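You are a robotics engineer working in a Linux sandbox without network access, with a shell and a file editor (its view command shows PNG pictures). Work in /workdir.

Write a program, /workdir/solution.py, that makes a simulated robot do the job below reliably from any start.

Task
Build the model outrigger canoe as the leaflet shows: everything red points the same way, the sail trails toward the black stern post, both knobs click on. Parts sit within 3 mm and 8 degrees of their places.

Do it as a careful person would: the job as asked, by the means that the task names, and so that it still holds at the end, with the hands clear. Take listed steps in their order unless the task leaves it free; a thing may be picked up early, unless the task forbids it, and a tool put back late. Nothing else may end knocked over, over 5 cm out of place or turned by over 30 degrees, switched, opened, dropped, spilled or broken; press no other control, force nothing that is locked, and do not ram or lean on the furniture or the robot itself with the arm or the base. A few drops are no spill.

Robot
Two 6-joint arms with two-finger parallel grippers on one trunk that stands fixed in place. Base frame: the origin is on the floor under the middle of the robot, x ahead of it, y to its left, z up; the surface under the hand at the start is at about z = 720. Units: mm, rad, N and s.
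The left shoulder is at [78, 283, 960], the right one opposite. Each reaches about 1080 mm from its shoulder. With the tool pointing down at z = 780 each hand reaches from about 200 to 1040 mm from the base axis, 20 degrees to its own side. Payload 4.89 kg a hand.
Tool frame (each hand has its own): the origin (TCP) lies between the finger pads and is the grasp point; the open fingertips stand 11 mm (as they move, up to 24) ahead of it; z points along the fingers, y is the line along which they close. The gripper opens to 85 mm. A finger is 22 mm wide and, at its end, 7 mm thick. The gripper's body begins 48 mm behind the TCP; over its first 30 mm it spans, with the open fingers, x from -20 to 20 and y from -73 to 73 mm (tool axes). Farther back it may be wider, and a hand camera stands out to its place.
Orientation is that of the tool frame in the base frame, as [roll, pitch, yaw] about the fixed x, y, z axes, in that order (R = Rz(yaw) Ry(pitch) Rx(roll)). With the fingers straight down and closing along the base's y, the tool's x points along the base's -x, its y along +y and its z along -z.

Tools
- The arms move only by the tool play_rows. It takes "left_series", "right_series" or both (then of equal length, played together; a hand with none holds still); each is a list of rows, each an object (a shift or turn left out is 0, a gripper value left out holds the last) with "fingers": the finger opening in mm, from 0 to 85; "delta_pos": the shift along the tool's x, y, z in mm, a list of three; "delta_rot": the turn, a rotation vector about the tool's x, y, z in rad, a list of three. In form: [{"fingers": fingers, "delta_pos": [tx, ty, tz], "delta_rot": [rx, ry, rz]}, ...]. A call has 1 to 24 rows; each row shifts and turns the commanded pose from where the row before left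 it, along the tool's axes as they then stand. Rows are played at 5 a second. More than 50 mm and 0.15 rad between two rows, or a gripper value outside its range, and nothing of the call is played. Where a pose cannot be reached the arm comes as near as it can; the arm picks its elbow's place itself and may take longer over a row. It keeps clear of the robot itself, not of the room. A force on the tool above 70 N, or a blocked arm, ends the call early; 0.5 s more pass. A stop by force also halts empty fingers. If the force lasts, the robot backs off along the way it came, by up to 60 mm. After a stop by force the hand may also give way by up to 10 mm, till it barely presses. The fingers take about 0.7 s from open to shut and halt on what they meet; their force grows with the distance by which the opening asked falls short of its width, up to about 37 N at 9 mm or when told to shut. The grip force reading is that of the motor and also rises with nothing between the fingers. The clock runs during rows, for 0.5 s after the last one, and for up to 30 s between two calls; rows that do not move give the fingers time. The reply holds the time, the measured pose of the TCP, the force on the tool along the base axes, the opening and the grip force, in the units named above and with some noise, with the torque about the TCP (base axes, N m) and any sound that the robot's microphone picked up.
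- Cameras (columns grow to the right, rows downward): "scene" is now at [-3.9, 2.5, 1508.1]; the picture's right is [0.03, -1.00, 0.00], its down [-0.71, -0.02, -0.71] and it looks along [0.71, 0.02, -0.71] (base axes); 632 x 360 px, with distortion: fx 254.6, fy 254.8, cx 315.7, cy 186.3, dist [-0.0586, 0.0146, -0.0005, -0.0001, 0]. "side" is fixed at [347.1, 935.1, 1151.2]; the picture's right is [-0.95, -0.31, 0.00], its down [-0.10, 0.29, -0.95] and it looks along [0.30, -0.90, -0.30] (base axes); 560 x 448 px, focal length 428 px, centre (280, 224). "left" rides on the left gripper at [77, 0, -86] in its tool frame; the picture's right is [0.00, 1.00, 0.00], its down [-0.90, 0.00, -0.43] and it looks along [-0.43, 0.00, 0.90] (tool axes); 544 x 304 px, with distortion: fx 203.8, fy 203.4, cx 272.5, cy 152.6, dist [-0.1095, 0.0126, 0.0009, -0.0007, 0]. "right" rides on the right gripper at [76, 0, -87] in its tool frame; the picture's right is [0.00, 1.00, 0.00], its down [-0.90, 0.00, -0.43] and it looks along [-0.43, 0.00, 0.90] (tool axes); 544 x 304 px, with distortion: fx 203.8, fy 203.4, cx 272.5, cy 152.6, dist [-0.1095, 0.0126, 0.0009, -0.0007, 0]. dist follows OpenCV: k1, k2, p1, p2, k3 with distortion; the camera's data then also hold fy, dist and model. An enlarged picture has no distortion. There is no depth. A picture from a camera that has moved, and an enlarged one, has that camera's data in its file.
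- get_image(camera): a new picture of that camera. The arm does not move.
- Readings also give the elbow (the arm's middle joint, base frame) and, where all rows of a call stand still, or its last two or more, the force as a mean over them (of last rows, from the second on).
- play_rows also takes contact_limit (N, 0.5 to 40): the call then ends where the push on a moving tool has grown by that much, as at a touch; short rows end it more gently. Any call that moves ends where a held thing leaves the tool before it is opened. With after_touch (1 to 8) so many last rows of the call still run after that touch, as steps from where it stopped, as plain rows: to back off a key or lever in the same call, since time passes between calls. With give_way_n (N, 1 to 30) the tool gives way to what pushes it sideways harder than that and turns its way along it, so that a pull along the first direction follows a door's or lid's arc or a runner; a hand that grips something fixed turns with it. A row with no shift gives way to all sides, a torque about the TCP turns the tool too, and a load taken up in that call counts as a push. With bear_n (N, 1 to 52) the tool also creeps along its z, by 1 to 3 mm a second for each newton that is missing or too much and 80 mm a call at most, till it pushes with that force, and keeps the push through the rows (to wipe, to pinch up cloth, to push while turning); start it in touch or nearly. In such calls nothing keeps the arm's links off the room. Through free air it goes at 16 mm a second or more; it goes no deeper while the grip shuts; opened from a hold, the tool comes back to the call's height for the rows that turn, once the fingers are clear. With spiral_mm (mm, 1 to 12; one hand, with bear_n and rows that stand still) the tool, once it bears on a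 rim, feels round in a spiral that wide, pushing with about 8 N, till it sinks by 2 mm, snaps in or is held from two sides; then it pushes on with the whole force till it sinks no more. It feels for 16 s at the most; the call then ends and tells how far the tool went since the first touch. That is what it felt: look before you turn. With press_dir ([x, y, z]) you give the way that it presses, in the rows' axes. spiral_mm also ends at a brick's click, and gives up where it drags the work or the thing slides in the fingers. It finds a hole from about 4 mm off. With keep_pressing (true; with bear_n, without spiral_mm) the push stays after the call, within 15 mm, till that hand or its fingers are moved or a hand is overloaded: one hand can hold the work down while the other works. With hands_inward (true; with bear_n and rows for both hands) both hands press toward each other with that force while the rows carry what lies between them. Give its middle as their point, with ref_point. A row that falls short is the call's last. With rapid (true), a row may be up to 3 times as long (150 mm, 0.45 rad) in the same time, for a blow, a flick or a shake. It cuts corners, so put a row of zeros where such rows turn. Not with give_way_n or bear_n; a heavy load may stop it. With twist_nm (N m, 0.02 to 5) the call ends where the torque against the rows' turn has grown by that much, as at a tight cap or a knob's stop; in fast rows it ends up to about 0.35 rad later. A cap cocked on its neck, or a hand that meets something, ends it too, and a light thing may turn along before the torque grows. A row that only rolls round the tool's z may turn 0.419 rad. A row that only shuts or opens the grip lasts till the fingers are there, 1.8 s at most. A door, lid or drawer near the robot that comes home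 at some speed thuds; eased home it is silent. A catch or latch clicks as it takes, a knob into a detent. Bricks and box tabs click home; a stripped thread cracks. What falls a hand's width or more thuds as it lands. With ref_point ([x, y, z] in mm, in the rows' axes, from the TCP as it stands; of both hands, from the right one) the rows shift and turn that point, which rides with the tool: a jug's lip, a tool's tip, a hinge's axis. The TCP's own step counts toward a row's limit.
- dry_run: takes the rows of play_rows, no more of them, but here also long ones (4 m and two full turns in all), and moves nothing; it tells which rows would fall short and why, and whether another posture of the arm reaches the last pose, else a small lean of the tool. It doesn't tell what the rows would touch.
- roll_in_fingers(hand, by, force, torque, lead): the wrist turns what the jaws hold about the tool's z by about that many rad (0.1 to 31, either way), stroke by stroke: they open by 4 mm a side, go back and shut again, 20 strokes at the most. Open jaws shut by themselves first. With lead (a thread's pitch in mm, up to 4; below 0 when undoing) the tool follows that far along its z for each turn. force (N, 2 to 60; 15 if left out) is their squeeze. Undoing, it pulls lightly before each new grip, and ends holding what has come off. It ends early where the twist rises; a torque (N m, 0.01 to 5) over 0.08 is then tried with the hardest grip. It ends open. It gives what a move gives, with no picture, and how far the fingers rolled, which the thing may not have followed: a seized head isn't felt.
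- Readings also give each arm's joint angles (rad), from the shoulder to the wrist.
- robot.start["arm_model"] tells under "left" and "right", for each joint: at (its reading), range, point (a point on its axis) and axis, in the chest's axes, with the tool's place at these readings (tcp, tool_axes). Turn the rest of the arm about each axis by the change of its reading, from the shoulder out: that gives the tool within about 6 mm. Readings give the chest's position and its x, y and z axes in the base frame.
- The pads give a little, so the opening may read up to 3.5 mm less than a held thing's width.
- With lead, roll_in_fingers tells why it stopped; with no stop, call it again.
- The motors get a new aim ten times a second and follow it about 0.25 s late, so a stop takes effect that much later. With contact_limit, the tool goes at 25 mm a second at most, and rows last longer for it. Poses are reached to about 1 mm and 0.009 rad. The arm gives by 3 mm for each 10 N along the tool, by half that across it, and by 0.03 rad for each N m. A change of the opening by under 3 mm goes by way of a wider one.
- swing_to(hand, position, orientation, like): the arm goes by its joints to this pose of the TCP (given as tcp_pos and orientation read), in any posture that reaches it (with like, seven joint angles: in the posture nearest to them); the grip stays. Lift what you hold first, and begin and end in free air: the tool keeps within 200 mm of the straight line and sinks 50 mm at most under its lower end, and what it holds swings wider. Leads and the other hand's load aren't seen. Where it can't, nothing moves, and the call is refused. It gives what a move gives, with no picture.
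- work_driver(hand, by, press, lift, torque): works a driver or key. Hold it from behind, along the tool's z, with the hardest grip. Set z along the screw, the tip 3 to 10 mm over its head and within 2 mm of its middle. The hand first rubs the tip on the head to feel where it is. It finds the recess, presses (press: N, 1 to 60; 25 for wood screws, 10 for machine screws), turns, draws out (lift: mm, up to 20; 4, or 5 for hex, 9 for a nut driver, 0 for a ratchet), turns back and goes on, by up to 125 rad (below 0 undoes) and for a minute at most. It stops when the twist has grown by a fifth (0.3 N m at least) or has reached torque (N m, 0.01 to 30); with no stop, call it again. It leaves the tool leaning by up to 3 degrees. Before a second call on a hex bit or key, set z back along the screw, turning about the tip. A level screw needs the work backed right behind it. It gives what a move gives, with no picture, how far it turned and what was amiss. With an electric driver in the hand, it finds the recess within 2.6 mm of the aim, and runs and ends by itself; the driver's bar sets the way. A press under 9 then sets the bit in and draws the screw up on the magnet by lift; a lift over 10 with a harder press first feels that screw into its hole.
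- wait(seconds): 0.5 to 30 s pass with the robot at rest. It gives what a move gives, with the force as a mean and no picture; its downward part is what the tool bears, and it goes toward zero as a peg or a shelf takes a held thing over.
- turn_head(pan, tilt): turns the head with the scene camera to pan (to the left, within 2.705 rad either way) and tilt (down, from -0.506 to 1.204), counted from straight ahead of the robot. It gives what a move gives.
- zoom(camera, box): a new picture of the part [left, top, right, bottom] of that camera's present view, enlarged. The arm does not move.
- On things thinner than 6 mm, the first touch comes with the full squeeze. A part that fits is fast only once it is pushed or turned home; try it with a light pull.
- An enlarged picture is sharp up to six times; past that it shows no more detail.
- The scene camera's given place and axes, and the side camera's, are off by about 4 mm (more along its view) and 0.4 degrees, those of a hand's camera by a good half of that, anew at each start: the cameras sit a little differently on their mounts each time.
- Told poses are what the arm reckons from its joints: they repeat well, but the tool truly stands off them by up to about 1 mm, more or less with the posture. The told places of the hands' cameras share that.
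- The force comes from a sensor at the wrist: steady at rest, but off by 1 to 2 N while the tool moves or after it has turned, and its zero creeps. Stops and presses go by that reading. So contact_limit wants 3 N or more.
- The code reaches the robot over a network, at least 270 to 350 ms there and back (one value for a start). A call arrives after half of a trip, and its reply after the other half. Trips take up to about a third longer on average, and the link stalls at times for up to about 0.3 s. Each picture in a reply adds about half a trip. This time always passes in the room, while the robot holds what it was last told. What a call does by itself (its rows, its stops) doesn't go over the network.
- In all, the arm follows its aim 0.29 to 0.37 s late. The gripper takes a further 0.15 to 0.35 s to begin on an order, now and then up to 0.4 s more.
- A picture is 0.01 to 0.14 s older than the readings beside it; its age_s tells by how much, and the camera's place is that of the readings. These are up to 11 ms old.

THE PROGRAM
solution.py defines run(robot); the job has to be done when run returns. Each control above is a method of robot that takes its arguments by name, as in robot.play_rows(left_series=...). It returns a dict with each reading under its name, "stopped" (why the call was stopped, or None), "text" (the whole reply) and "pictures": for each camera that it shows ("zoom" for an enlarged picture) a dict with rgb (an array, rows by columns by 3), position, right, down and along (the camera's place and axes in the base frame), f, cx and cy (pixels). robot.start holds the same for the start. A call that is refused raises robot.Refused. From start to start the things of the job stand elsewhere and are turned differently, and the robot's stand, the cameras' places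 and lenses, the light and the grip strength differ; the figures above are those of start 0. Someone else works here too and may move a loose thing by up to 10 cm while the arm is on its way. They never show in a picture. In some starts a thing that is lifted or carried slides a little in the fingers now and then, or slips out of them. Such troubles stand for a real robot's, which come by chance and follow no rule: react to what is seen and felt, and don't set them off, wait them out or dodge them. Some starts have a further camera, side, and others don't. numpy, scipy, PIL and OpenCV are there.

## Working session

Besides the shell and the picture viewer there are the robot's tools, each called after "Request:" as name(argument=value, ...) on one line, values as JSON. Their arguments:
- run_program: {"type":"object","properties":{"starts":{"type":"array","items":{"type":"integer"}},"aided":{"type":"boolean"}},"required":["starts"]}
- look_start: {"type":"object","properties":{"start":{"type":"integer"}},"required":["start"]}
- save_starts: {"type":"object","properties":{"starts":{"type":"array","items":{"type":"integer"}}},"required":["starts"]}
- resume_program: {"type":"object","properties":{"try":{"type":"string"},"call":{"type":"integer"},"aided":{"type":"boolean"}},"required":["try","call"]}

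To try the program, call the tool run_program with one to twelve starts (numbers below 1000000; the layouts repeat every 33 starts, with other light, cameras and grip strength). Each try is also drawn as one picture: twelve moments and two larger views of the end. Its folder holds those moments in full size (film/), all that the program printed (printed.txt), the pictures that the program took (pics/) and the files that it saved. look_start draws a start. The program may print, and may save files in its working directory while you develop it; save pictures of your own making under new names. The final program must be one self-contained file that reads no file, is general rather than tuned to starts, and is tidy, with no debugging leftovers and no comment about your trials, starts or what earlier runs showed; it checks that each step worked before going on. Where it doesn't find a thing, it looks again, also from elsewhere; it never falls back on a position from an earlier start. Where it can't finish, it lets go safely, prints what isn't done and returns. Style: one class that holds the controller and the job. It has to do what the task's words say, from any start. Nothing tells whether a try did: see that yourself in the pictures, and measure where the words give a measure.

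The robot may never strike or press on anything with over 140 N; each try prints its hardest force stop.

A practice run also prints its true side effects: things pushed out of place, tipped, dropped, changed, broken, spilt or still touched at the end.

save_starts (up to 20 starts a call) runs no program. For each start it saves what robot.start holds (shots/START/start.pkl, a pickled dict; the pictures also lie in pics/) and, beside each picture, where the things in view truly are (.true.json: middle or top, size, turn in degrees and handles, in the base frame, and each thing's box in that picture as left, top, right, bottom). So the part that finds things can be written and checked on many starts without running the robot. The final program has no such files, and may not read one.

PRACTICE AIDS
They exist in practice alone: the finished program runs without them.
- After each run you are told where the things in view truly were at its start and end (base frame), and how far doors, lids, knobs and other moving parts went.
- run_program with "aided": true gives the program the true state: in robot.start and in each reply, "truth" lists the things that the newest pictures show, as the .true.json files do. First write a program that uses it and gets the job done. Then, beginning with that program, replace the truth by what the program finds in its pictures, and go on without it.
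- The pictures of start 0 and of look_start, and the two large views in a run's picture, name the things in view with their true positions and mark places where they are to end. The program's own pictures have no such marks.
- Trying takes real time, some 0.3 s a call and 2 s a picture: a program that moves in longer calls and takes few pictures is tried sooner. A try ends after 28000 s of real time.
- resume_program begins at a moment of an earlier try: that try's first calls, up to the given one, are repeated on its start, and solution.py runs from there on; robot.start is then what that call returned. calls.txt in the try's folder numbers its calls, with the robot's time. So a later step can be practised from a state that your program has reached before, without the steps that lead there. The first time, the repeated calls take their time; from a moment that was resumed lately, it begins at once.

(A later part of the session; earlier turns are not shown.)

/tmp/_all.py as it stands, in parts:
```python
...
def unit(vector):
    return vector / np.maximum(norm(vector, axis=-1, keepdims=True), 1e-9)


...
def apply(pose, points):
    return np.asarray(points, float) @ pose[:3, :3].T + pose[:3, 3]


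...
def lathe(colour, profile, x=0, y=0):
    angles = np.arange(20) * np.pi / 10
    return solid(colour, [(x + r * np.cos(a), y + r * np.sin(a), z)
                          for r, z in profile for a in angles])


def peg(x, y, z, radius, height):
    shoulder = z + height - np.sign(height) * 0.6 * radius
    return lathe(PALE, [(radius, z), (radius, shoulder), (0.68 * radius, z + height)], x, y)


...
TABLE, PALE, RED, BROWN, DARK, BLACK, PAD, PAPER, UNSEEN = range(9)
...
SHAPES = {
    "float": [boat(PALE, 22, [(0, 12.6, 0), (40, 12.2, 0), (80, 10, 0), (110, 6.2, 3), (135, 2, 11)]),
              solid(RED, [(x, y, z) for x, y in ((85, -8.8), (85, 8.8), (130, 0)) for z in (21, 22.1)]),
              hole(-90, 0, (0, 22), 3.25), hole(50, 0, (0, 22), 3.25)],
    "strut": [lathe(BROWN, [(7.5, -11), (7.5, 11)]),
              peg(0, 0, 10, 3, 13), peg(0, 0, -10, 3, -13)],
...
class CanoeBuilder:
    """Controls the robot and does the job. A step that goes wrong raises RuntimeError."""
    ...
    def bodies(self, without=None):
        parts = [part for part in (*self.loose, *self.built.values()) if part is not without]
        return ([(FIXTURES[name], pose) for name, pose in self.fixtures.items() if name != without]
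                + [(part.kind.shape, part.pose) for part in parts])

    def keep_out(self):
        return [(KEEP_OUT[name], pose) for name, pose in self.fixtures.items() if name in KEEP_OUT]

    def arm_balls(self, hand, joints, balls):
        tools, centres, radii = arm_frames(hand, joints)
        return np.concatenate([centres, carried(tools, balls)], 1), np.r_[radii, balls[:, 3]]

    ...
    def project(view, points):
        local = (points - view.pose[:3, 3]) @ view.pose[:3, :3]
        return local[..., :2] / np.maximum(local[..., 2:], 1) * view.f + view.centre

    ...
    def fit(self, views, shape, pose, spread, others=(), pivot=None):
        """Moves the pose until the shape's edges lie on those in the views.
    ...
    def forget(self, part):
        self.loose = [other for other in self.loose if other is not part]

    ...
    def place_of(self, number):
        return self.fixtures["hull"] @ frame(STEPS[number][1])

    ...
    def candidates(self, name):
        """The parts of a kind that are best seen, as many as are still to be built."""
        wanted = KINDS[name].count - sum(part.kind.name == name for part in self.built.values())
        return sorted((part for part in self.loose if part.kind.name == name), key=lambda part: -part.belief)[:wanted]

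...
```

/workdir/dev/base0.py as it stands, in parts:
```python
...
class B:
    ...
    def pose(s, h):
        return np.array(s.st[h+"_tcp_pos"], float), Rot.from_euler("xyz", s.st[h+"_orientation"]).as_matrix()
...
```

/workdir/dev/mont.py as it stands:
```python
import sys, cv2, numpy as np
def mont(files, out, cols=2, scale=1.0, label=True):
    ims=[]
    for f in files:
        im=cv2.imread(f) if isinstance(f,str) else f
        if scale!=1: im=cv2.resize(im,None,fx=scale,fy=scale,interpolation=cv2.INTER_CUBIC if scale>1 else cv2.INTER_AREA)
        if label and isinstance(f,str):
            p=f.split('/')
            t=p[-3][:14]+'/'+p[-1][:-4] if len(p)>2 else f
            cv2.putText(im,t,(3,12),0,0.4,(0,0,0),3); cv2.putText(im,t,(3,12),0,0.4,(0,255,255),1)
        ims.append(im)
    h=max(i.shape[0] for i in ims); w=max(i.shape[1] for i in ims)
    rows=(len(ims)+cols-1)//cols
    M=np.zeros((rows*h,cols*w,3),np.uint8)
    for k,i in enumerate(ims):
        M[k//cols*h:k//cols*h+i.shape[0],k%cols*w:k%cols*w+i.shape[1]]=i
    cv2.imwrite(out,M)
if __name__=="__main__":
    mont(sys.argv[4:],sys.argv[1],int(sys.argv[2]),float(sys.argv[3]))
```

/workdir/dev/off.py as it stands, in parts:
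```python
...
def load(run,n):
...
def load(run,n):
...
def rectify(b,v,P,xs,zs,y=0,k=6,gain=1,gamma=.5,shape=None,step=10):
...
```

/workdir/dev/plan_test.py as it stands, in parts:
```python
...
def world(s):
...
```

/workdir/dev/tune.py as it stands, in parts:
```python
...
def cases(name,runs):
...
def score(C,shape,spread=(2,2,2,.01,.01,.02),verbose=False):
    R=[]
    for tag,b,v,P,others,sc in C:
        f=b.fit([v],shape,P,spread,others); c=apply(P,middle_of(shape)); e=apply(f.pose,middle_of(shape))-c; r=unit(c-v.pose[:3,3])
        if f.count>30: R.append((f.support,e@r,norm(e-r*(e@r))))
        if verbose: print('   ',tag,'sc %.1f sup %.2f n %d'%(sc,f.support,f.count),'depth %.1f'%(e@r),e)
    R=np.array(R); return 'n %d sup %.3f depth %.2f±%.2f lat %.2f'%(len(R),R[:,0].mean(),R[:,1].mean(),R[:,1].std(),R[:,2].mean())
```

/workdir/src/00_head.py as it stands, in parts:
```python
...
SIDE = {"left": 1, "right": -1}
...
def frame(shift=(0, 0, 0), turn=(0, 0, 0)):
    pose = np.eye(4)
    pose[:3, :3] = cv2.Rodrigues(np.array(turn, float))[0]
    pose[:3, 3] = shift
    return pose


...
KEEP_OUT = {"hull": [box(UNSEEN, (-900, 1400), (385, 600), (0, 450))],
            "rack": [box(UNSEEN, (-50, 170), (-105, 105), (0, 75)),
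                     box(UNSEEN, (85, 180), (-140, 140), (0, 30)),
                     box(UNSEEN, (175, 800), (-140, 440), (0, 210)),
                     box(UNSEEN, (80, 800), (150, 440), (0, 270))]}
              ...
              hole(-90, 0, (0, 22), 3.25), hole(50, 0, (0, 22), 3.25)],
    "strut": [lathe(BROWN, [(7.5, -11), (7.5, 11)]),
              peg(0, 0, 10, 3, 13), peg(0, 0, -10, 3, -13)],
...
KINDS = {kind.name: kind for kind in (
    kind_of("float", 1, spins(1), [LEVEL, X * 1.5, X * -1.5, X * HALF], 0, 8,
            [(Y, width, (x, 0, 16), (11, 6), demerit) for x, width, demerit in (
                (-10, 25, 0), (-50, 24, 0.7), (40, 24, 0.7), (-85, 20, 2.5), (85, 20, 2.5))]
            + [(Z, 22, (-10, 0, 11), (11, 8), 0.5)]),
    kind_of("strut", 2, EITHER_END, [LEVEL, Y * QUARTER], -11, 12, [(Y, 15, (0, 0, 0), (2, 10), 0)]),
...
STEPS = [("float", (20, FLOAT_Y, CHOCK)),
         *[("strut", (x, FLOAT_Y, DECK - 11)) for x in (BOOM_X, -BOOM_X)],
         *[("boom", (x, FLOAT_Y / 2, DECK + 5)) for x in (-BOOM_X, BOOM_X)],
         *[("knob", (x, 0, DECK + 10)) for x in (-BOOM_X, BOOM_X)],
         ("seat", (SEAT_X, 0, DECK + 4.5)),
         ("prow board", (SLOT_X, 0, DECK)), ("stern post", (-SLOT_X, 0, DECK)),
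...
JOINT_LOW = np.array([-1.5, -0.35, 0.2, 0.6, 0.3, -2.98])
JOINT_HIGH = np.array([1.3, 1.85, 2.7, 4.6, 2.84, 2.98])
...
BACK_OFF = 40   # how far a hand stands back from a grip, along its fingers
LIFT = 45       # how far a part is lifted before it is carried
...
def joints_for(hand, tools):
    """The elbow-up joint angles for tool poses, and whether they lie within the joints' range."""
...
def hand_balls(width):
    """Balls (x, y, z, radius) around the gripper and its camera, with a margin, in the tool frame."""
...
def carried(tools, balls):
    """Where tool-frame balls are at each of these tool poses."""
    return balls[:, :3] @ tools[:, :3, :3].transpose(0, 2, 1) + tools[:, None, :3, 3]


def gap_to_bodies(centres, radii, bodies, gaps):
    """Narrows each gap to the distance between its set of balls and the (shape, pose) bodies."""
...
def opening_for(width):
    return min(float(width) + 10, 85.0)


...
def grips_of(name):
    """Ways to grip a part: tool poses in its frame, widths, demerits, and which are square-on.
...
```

View /tmp/m.png

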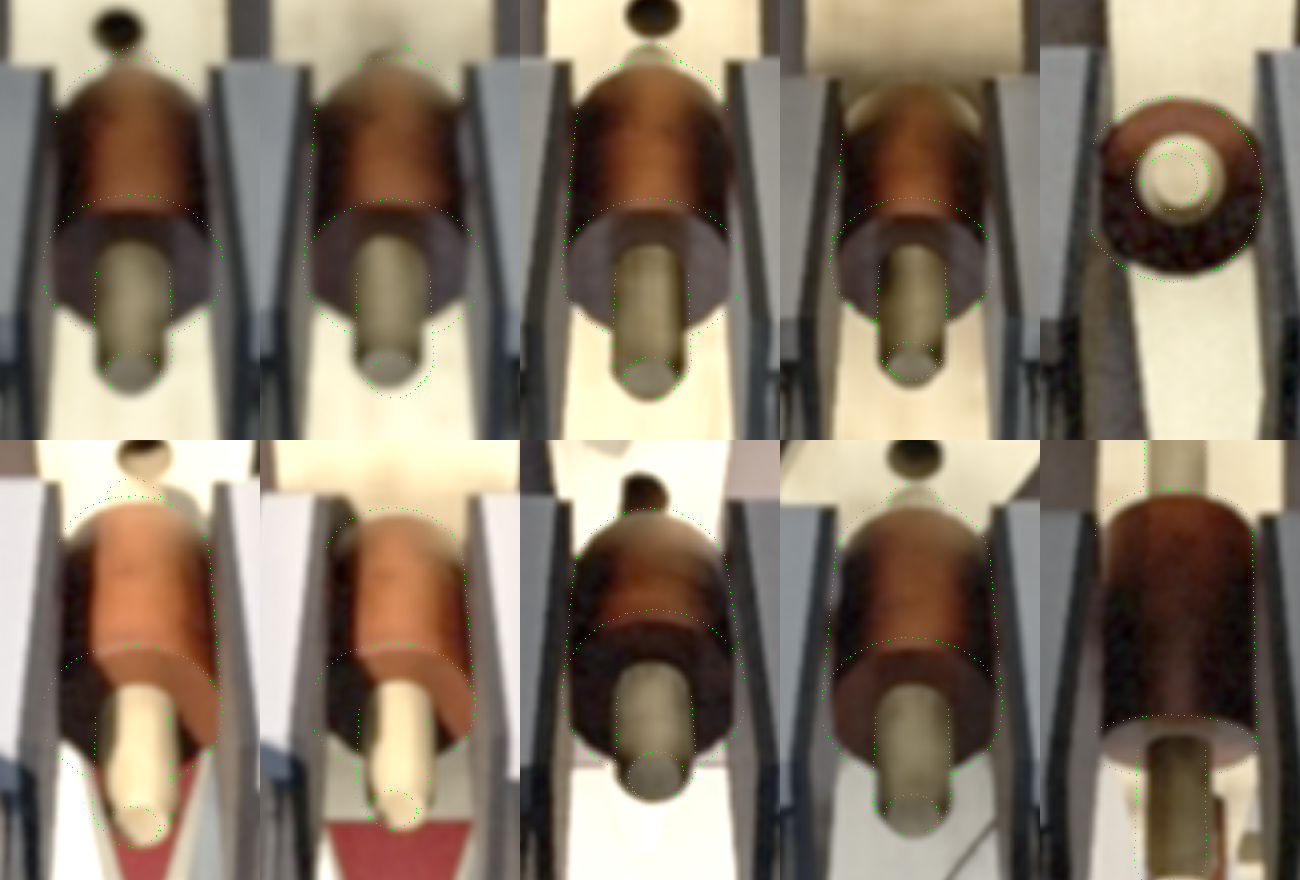

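```bash
cd /workdir && cat > /tmp/a.py <<'E'
exec(open('/workdir/dev/tune.py').read())
runs=['012_start0','012_start3','011_start1','011_start6']
import itertools
_v=views
def views(run): return [n for n in _v(run) if n<240]
C=cases('strut',runs+['012_start10','012_start14'])
H=[c for c in C if c[0].endswith('h')]; L=[c for c in C if not c[0].endswith('h') and len(c[1].built)<4][:40]
for r,h in itertools.product((7.5,7.2,7.0,6.8),(11,10.6)):
    sh=[lathe(BROWN, [(r, -h), (r, h)]),peg(0, 0, 10, 3, 13), peg(0, 0, -10, 3, -13)]
    print(r,h,'held',score(H,sh,(3,3,3,.01,.01,.02)),'| free',score(L,sh,(3,3,3,.01,.01,.02)))
E
python3 /tmp/a.py; cat dev/plan_test.py; nproc
```

```text
7.5 11 held n 11 sup 0.498 depth 1.96±1.20 lat 0.63 | free n 25 sup 0.665 depth 1.74±1.45 lat 0.53
7.5 10.6 held n 11 sup 0.504 depth 1.33±1.24 lat 0.54 | free n 24 sup 0.667 depth 1.69±1.29 lat 0.51
7.2 11 held n 11 sup 0.526 depth 0.61±1.67 lat 0.49 | free n 25 sup 0.669 depth -0.04±1.30 lat 0.51
7.2 10.6 held n 11 sup 0.519 depth -0.03±1.37 lat 0.46 | free n 24 sup 0.681 depth -0.79±1.08 lat 0.50
7.0 11 held n 11 sup 0.543 depth -0.27±1.69 lat 0.49 | free n 24 sup 0.658 depth -1.23±1.48 lat 0.51
7.0 10.6 held n 11 sup 0.527 depth -1.28±1.59 lat 0.45 | free n 24 sup 0.655 depth -1.74±1.28 lat 0.49
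6.8 11 held n 11 sup 0.539 depth -1.54±1.86 lat 0.46 | free n 25 sup 0.628 depth -2.39±1.82 lat 0.53
6.8 10.6 held n 11 sup 0.518 depth -2.28±1.60 lat 0.46 | free n 24 sup 0.615 depth -2.61±1.65 lat 0.53
"plans all steps on the seen layouts from the truth"
exec(open('/workdir/dev/off.py').read())
import json
def world(s):
    T=[]
    for f in glob.glob(f'/workdir/shots/{s}/pics/*.true.json'):
        for t in json.load(open(f))['things']:
            if not any(t['name']==u['name'] and t['centre']==u['centre'] for u in T): T.append(t)
    st=pickle.load(open(f'/workdir/shots/{s}/start.pkl','rb'))
    b=CanoeBuilder(SimpleNamespace(start=st))
    h=[t for t in T if t['name']=='canoe hull']; g=[t for t in T if t['name']=='green coral']
    c=np.array(h[0]['centre'][:2])+(50,0) if h else np.array(g[0]['centre'][:2])+(126,487) if g else {4:(835,-80),19:(835,-80)}[s]
    H=frame((*c,720),-Z*QUARTER); b.fixtures=dict(hull=H,leaflet=H@frame((0,135,0)),rack=H@frame((515,-45,0)))
    for t in T:
        n,sh,P=true_pose(t)
        if n=='parts block': b.fixtures['block']=frame((*t['centre'][:2],720),Z*np.radians(t['yaw']))
        if n in KINDS:
            P=P[0]
            if t['foot_top_z'][0]<722: P[2,3]+=720-apply(P,corners_of(sh))[:,2].min()
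            b.loose.append(SimpleNamespace(kind=KINDS[n],pose=P,belief=1))
    return b
if __name__=='__main__':
  for s in map(int,sys.argv[1:]):
    b=world(s); out=[]; t0=time.time()
    for k,(n,_) in enumerate(STEPS):
        R=[r for p in b.candidates(n) for r in b.routes(p,k)]
        if R:
            r=min(R,key=lambda r:r.cost); b.forget(r.part)
            out.append('%s %s%s %.0f/%d/%d'%(n[:4],r.hand[0],('' if not r.change else '*' if r.change==b.set_down else '>')+('~' if r.opening>opening_for(r.width) else ''),r.cost,np.degrees(np.arccos(min(1,-r.tool[2,2]))),r.width))
        else: out.append(n.upper()+(' NONE' if b.candidates(n) else '?'))
        b.built[k]=SimpleNamespace(kind=KINDS[n],pose=b.place_of(k))
    print(s,'|'.join(out),'%.0fs'%(time.time()-t0),flush=True)
2
```

```bash
cd /workdir && sed -i 's/lathe(BROWN, \[(7.5, -11), (7.5, 11)\])/lathe(BROWN, [(7.15, -11), (7.15, 11)])/' src/00_head.py && cat > dev/why.py <<'E'
def why(b,part):
    from collections import Counter
    g=grips_of(part.kind.name)
    tools=(part.pose@(part.kind.same@g.poses[:,None])).reshape(-1,4,4); W=np.repeat(g.widths,len(part.kind.same))
    names=list(b.fixtures)+[p.kind.name for p in (*b.loose,*b.built.values()) if p is not part]+['keep '+n for n in b.fixtures if n in KEEP_OUT]
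    for hand in SIDE:
        C=Counter(); best={}
        for T,w in zip(tools,W):
            if T[2,2]>0.05: continue
            hb=hand_balls(opening_for(w))
            if (carried(T[None],hb)[0,:,2]-hb[:,3]).min()<b.table-.1: continue
            P=np.array([frame(Z*u)@T@frame(-Z*k) for k,u in ((0,0),(BACK_OFF,0),(0,LIFT))])
            j,good=joints_for(hand,P)
            if not good.all(): C['reach'+str(np.flatnonzero(((j<JOINT_LOW)|(j>JOINT_HIGH)).any(0)))]+=1; continue
            c,r=b.arm_balls(hand,j,hb); hit=[]; worst=0
            for n,B in zip(names,b.bodies(part)+b.keep_out()):
                for tag,sl in (('arm',slice(0,32)),('hand',slice(32,None))):
                    gg=gap_to_bodies(c[:,sl],r[sl],[B],np.ones(3)).min()
                    if gg<=0: hit.append(n+':'+tag); worst=min(worst,gg)
            k=' '.join(hit); C[k]+=1; best[k]=max(best.get(k,-999),worst)
        print(hand,[(k,v,round(best.get(k,0))) for k,v in C.most_common(12)])
E
cat > /tmp/a.py <<'E'
__name__='x'
exec(open('/workdir/dev/plan_test.py').read()); exec(open('/workdir/dev/why.py').read())
b,v,d=load('012_start0',116)
for p in b.candidates('strut'): print(p.pose,p.belief); why(b,p)
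b=world(12)
for k in range(8): b.forget(b.candidates(STEPS[k][0])[0]) if b.candidates(STEPS[k][0]) else 0; b.built[k]=SimpleNamespace(kind=KINDS[STEPS[k][0]],pose=b.place_of(k))
print(b.fixtures['hull'][:3,3],b.fixtures['block'][:3,3])
for p in b.candidates('prow board'): print(p.pose); why(b,p)
E
python3 /tmp/a.py; ls runs/012_start0/film | head -20; python3 - <<'E'
import pickle
s=pickle.load(open('/workdir/shots/0/start.pkl','rb'))
print([(j['at'],j['range']) for j in s['arm_model']['left']['joints']] if 'joints' in s['arm_model']['left'] else s['arm_model']['left'])
E
```

```text
[[  -0.      0.25   -0.97 1006.87]
 [  -0.     -0.97   -0.25  390.88]
 [  -1.      0.      0.    727.37]
 [   0.      0.      0.      1.  ]] 0.6410286485661061
left [('reach[2]', 23, 0), ('reach[5]', 22, 0), ('reach[2 5]', 20, 0), ('sail:arm', 9, -46), ('sail:arm sail:hand', 4, -44), ('reach[2 3]', 3, 0), ('block:hand stern post:arm sail:arm sail:hand', 3, -53)]
right [('reach[2]', 81, 0), ('reach[2 3]', 3, 0)]
[785. -30. 720.] [631. 292. 720.]
[[  0.98  -0.     0.17 747.54]
 [  0.17   0.    -0.98 218.17]
 [  0.     1.     0.   726.3 ]
 [  0.     0.     0.     1.  ]]
left [('sail:arm sail:hand', 15, -8), ('hull:hand sail:arm', 6, -23), ('block:hand stern post:hand sail:arm sail:hand', 4, -42), ('hull:hand block:hand sail:arm sail:hand', 4, -8), ('block:hand sail:hand', 4, -10), ('hull:hand block:hand sail:arm', 4, -4), ('block:hand mast:arm sail:hand', 3, -10), ('reach[2]', 3, 0), ('sail:arm', 2, -21), ('hull:hand sail:arm knob:hand', 2, -34), ('hull:hand sail:arm boom:hand knob:hand', 2, -27), ('hull:arm hull:hand boom:hand knob:arm knob:hand', 2, -28)]
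right [('reach[2]', 31, 0), ('hull:hand', 6, -12), ('block:hand sail:hand', 6, -10), ('hull:hand knob:hand', 2, -27), ('hull:hand boom:hand knob:hand', 2, -27), ('hull:arm hull:hand boom:hand knob:arm knob:hand', 2, -28), ('hull:arm hull:hand boom:arm boom:hand boom:arm knob:arm knob:hand knob:arm seat:arm', 2, -44), ('hull:hand block:hand sail:arm sail:hand', 2, -16), ('sail:hand', 1, -6), ('hull:hand sail:hand', 1, -3), ('block:hand sail:hand boom:arm', 1, -9), ('reach[2 3]', 1, 0)]
00_0s.png
01_16s.png
02_36s.png
03_53s.png
04_72s.png
05_99s.png
06_127s.png
07_154s.png
08_183s.png
09_216s.png
10_245s.png
11_280s.png
{'at': [-0.13387, 0.32481, 0.0, 1.51564, 1.84062, 1.5708, -0.13404], 'range': [[-2.96706, 2.96706], [-1.65806, 1.95477], [0.0, 0.0], [0.03491, 2.86234], [-1.15192, 4.76475], [-2.96706, 2.96706], [-3.05433, 3.05433]], 'point': [[60.0, 420.0, 0.0], [78.4, 283.2, 0.0], [78.4, 283.2, 0.0], [195.3, 431.2, 402.8], [569.8, 481.6, 298.4], [586.8, 355.7, 298.4], [685.9, 369.1, 198.4]], 'axis': [[0.0, 0.0, -1.0], [-0.1335, 0.9911, 0.0], [0.0, 0.0, 0.0], [-0.1335, 0.9911, 0.0], [0.1335, -0.9911, 0.0], [0.9911, 0.1335, 0.0003], [-0.0003, -0.0001, 1.0]], 'slides': [False, False, False, False, False, False, False], 'tcp': [685.9, 369.1, 56.4], 'tool_axes': [[-1.0, 0.0002, -0.0003], [0.0002, 1.0, 0.0001], [0.0003, 0.0001, -1.0]]}
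```

View /workdir/runs/012_start0/film.png

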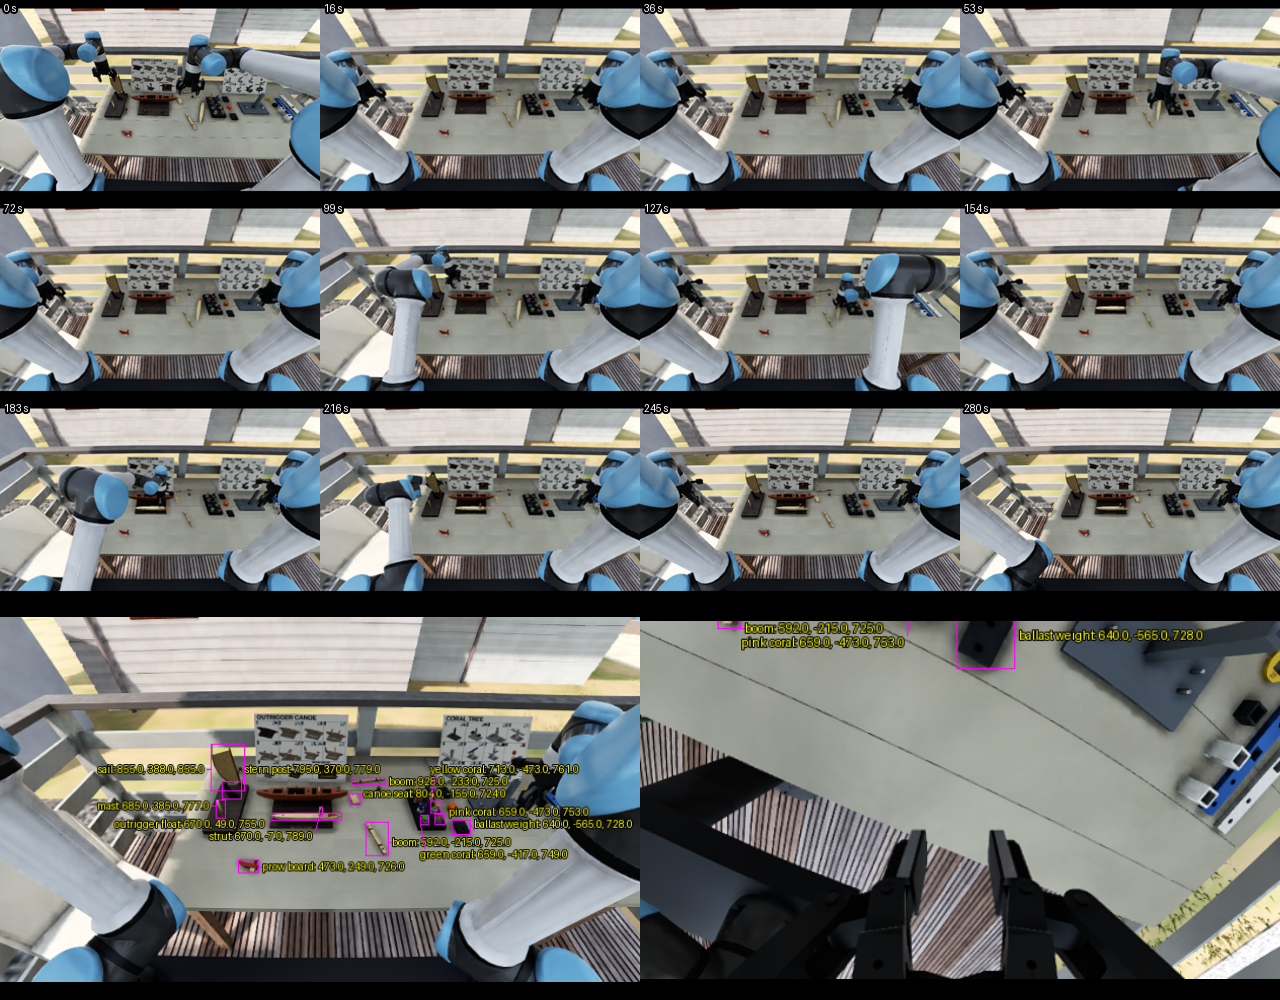

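```bash
cd /workdir && cat dev/ed.py && cat > /tmp/a.py <<'E'
exec(open('/workdir/dev/off.py').read())
ims=[]
# sail seen from the side, at its true pose
for run in ('012_start0','012_start3','012_start10','012_start14','011_start1','011_start6'):
    best=[]
    for n in views(run):
        d=pickle.load(open(f'/workdir/runs/{run}/v/{n:03d}.pkl','rb'))
        t=[t for t in d['truth'] if t['name']=='sail']
        if not t or d['camera']=='scene': continue
        t=t[0]; R=frame(t['centre'],Z*np.radians(t['yaw']))@frame(turn=-Y*np.radians(t['tilt']))
        v=SimpleNamespace(pose=d['pose'],f=d['pic']['f'],centre=np.array([d['pic']['cx'],d['pic']['cy']]))
        px=CanoeBuilder.project(v,apply(R,[(x,0,z) for x in (-48,48) for z in (-114,0,114)]))
        r=(R-v.pose)[:3,3]; k=((px>0)&(px<(544,250))).all(1).mean()
        best.append((k**2*abs(unit(r)@R[:3,1])*v.f/norm(r),n,R))
    s,n,R=max(best,key=lambda a:a[0]); print(run,n,s)
    b,v,d=load(run,n); P=R@frame((48.5-9,0,-114.5))
    ims.append(rectify(b,v,P,(-100,20),(-10,240),k=3,gamma=.7,shape=SHAPES['sail'],step=20))
for run,n in (('012_start0',14),('012_start14',14)):
    for n in views(run)[:4]:
        b,v,d=load(run,n); t=[t for t in d['truth0'] if t['name']=='sail'][0]
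        R=frame(t['centre'],Z*np.radians(t['yaw']))@frame(turn=-Y*np.radians(t['tilt'])); P=R@frame((48.5-9,0,-114.5))
        if n==views(run)[1]:
            P=b.fit([v],SHAPES['sail'],P,(6,6,6,.003,.003,.003)).pose
            ims.append(rectify(b,v,P,(-100,20),(-10,240),k=3,gamma=.7,shape=SHAPES['sail'],step=20))
mont(ims,'/tmp/m.png',4)
E
python3 /tmp/a.py
```

```text
import re,glob
def _which(test):
    fs=[f for f in sorted(glob.glob('/workdir/src/*.py')) if test(open(f).read())]; assert len(fs)==1,fs; return fs[0]
def sub(a,b,f=None):
    f=f or _which(lambda s:a in s); s=open(f).read(); assert s.count(a)==1,(f,a,s.count(a)); open(f,'w').write(s.replace(a,b))
def method(name,new,f=None):
    pat=r'^    def %s\(.*?(?=^    (?:def |@|# ---)|^\ndef |\Z)'%name
    f=f or _which(lambda s:re.search(pat,s,re.S|re.M)); s=open(f).read(); m=re.search(pat,s,re.S|re.M)
    new=new.strip('\n')
    open(f,'w').write(s[:m.start()]+(new+('\n\n' if m.end()<len(s) else '\n') if new else '')+s[m.end():])
012_start0 96 0.008458559366978672
012_start3 241 0.24419668656279536
012_start10 197 0.2472591027125645
012_start14 234 0.44321844602475546
011_start1 250 0.3001762285417088
011_start6 247 0.2660919497240183
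```

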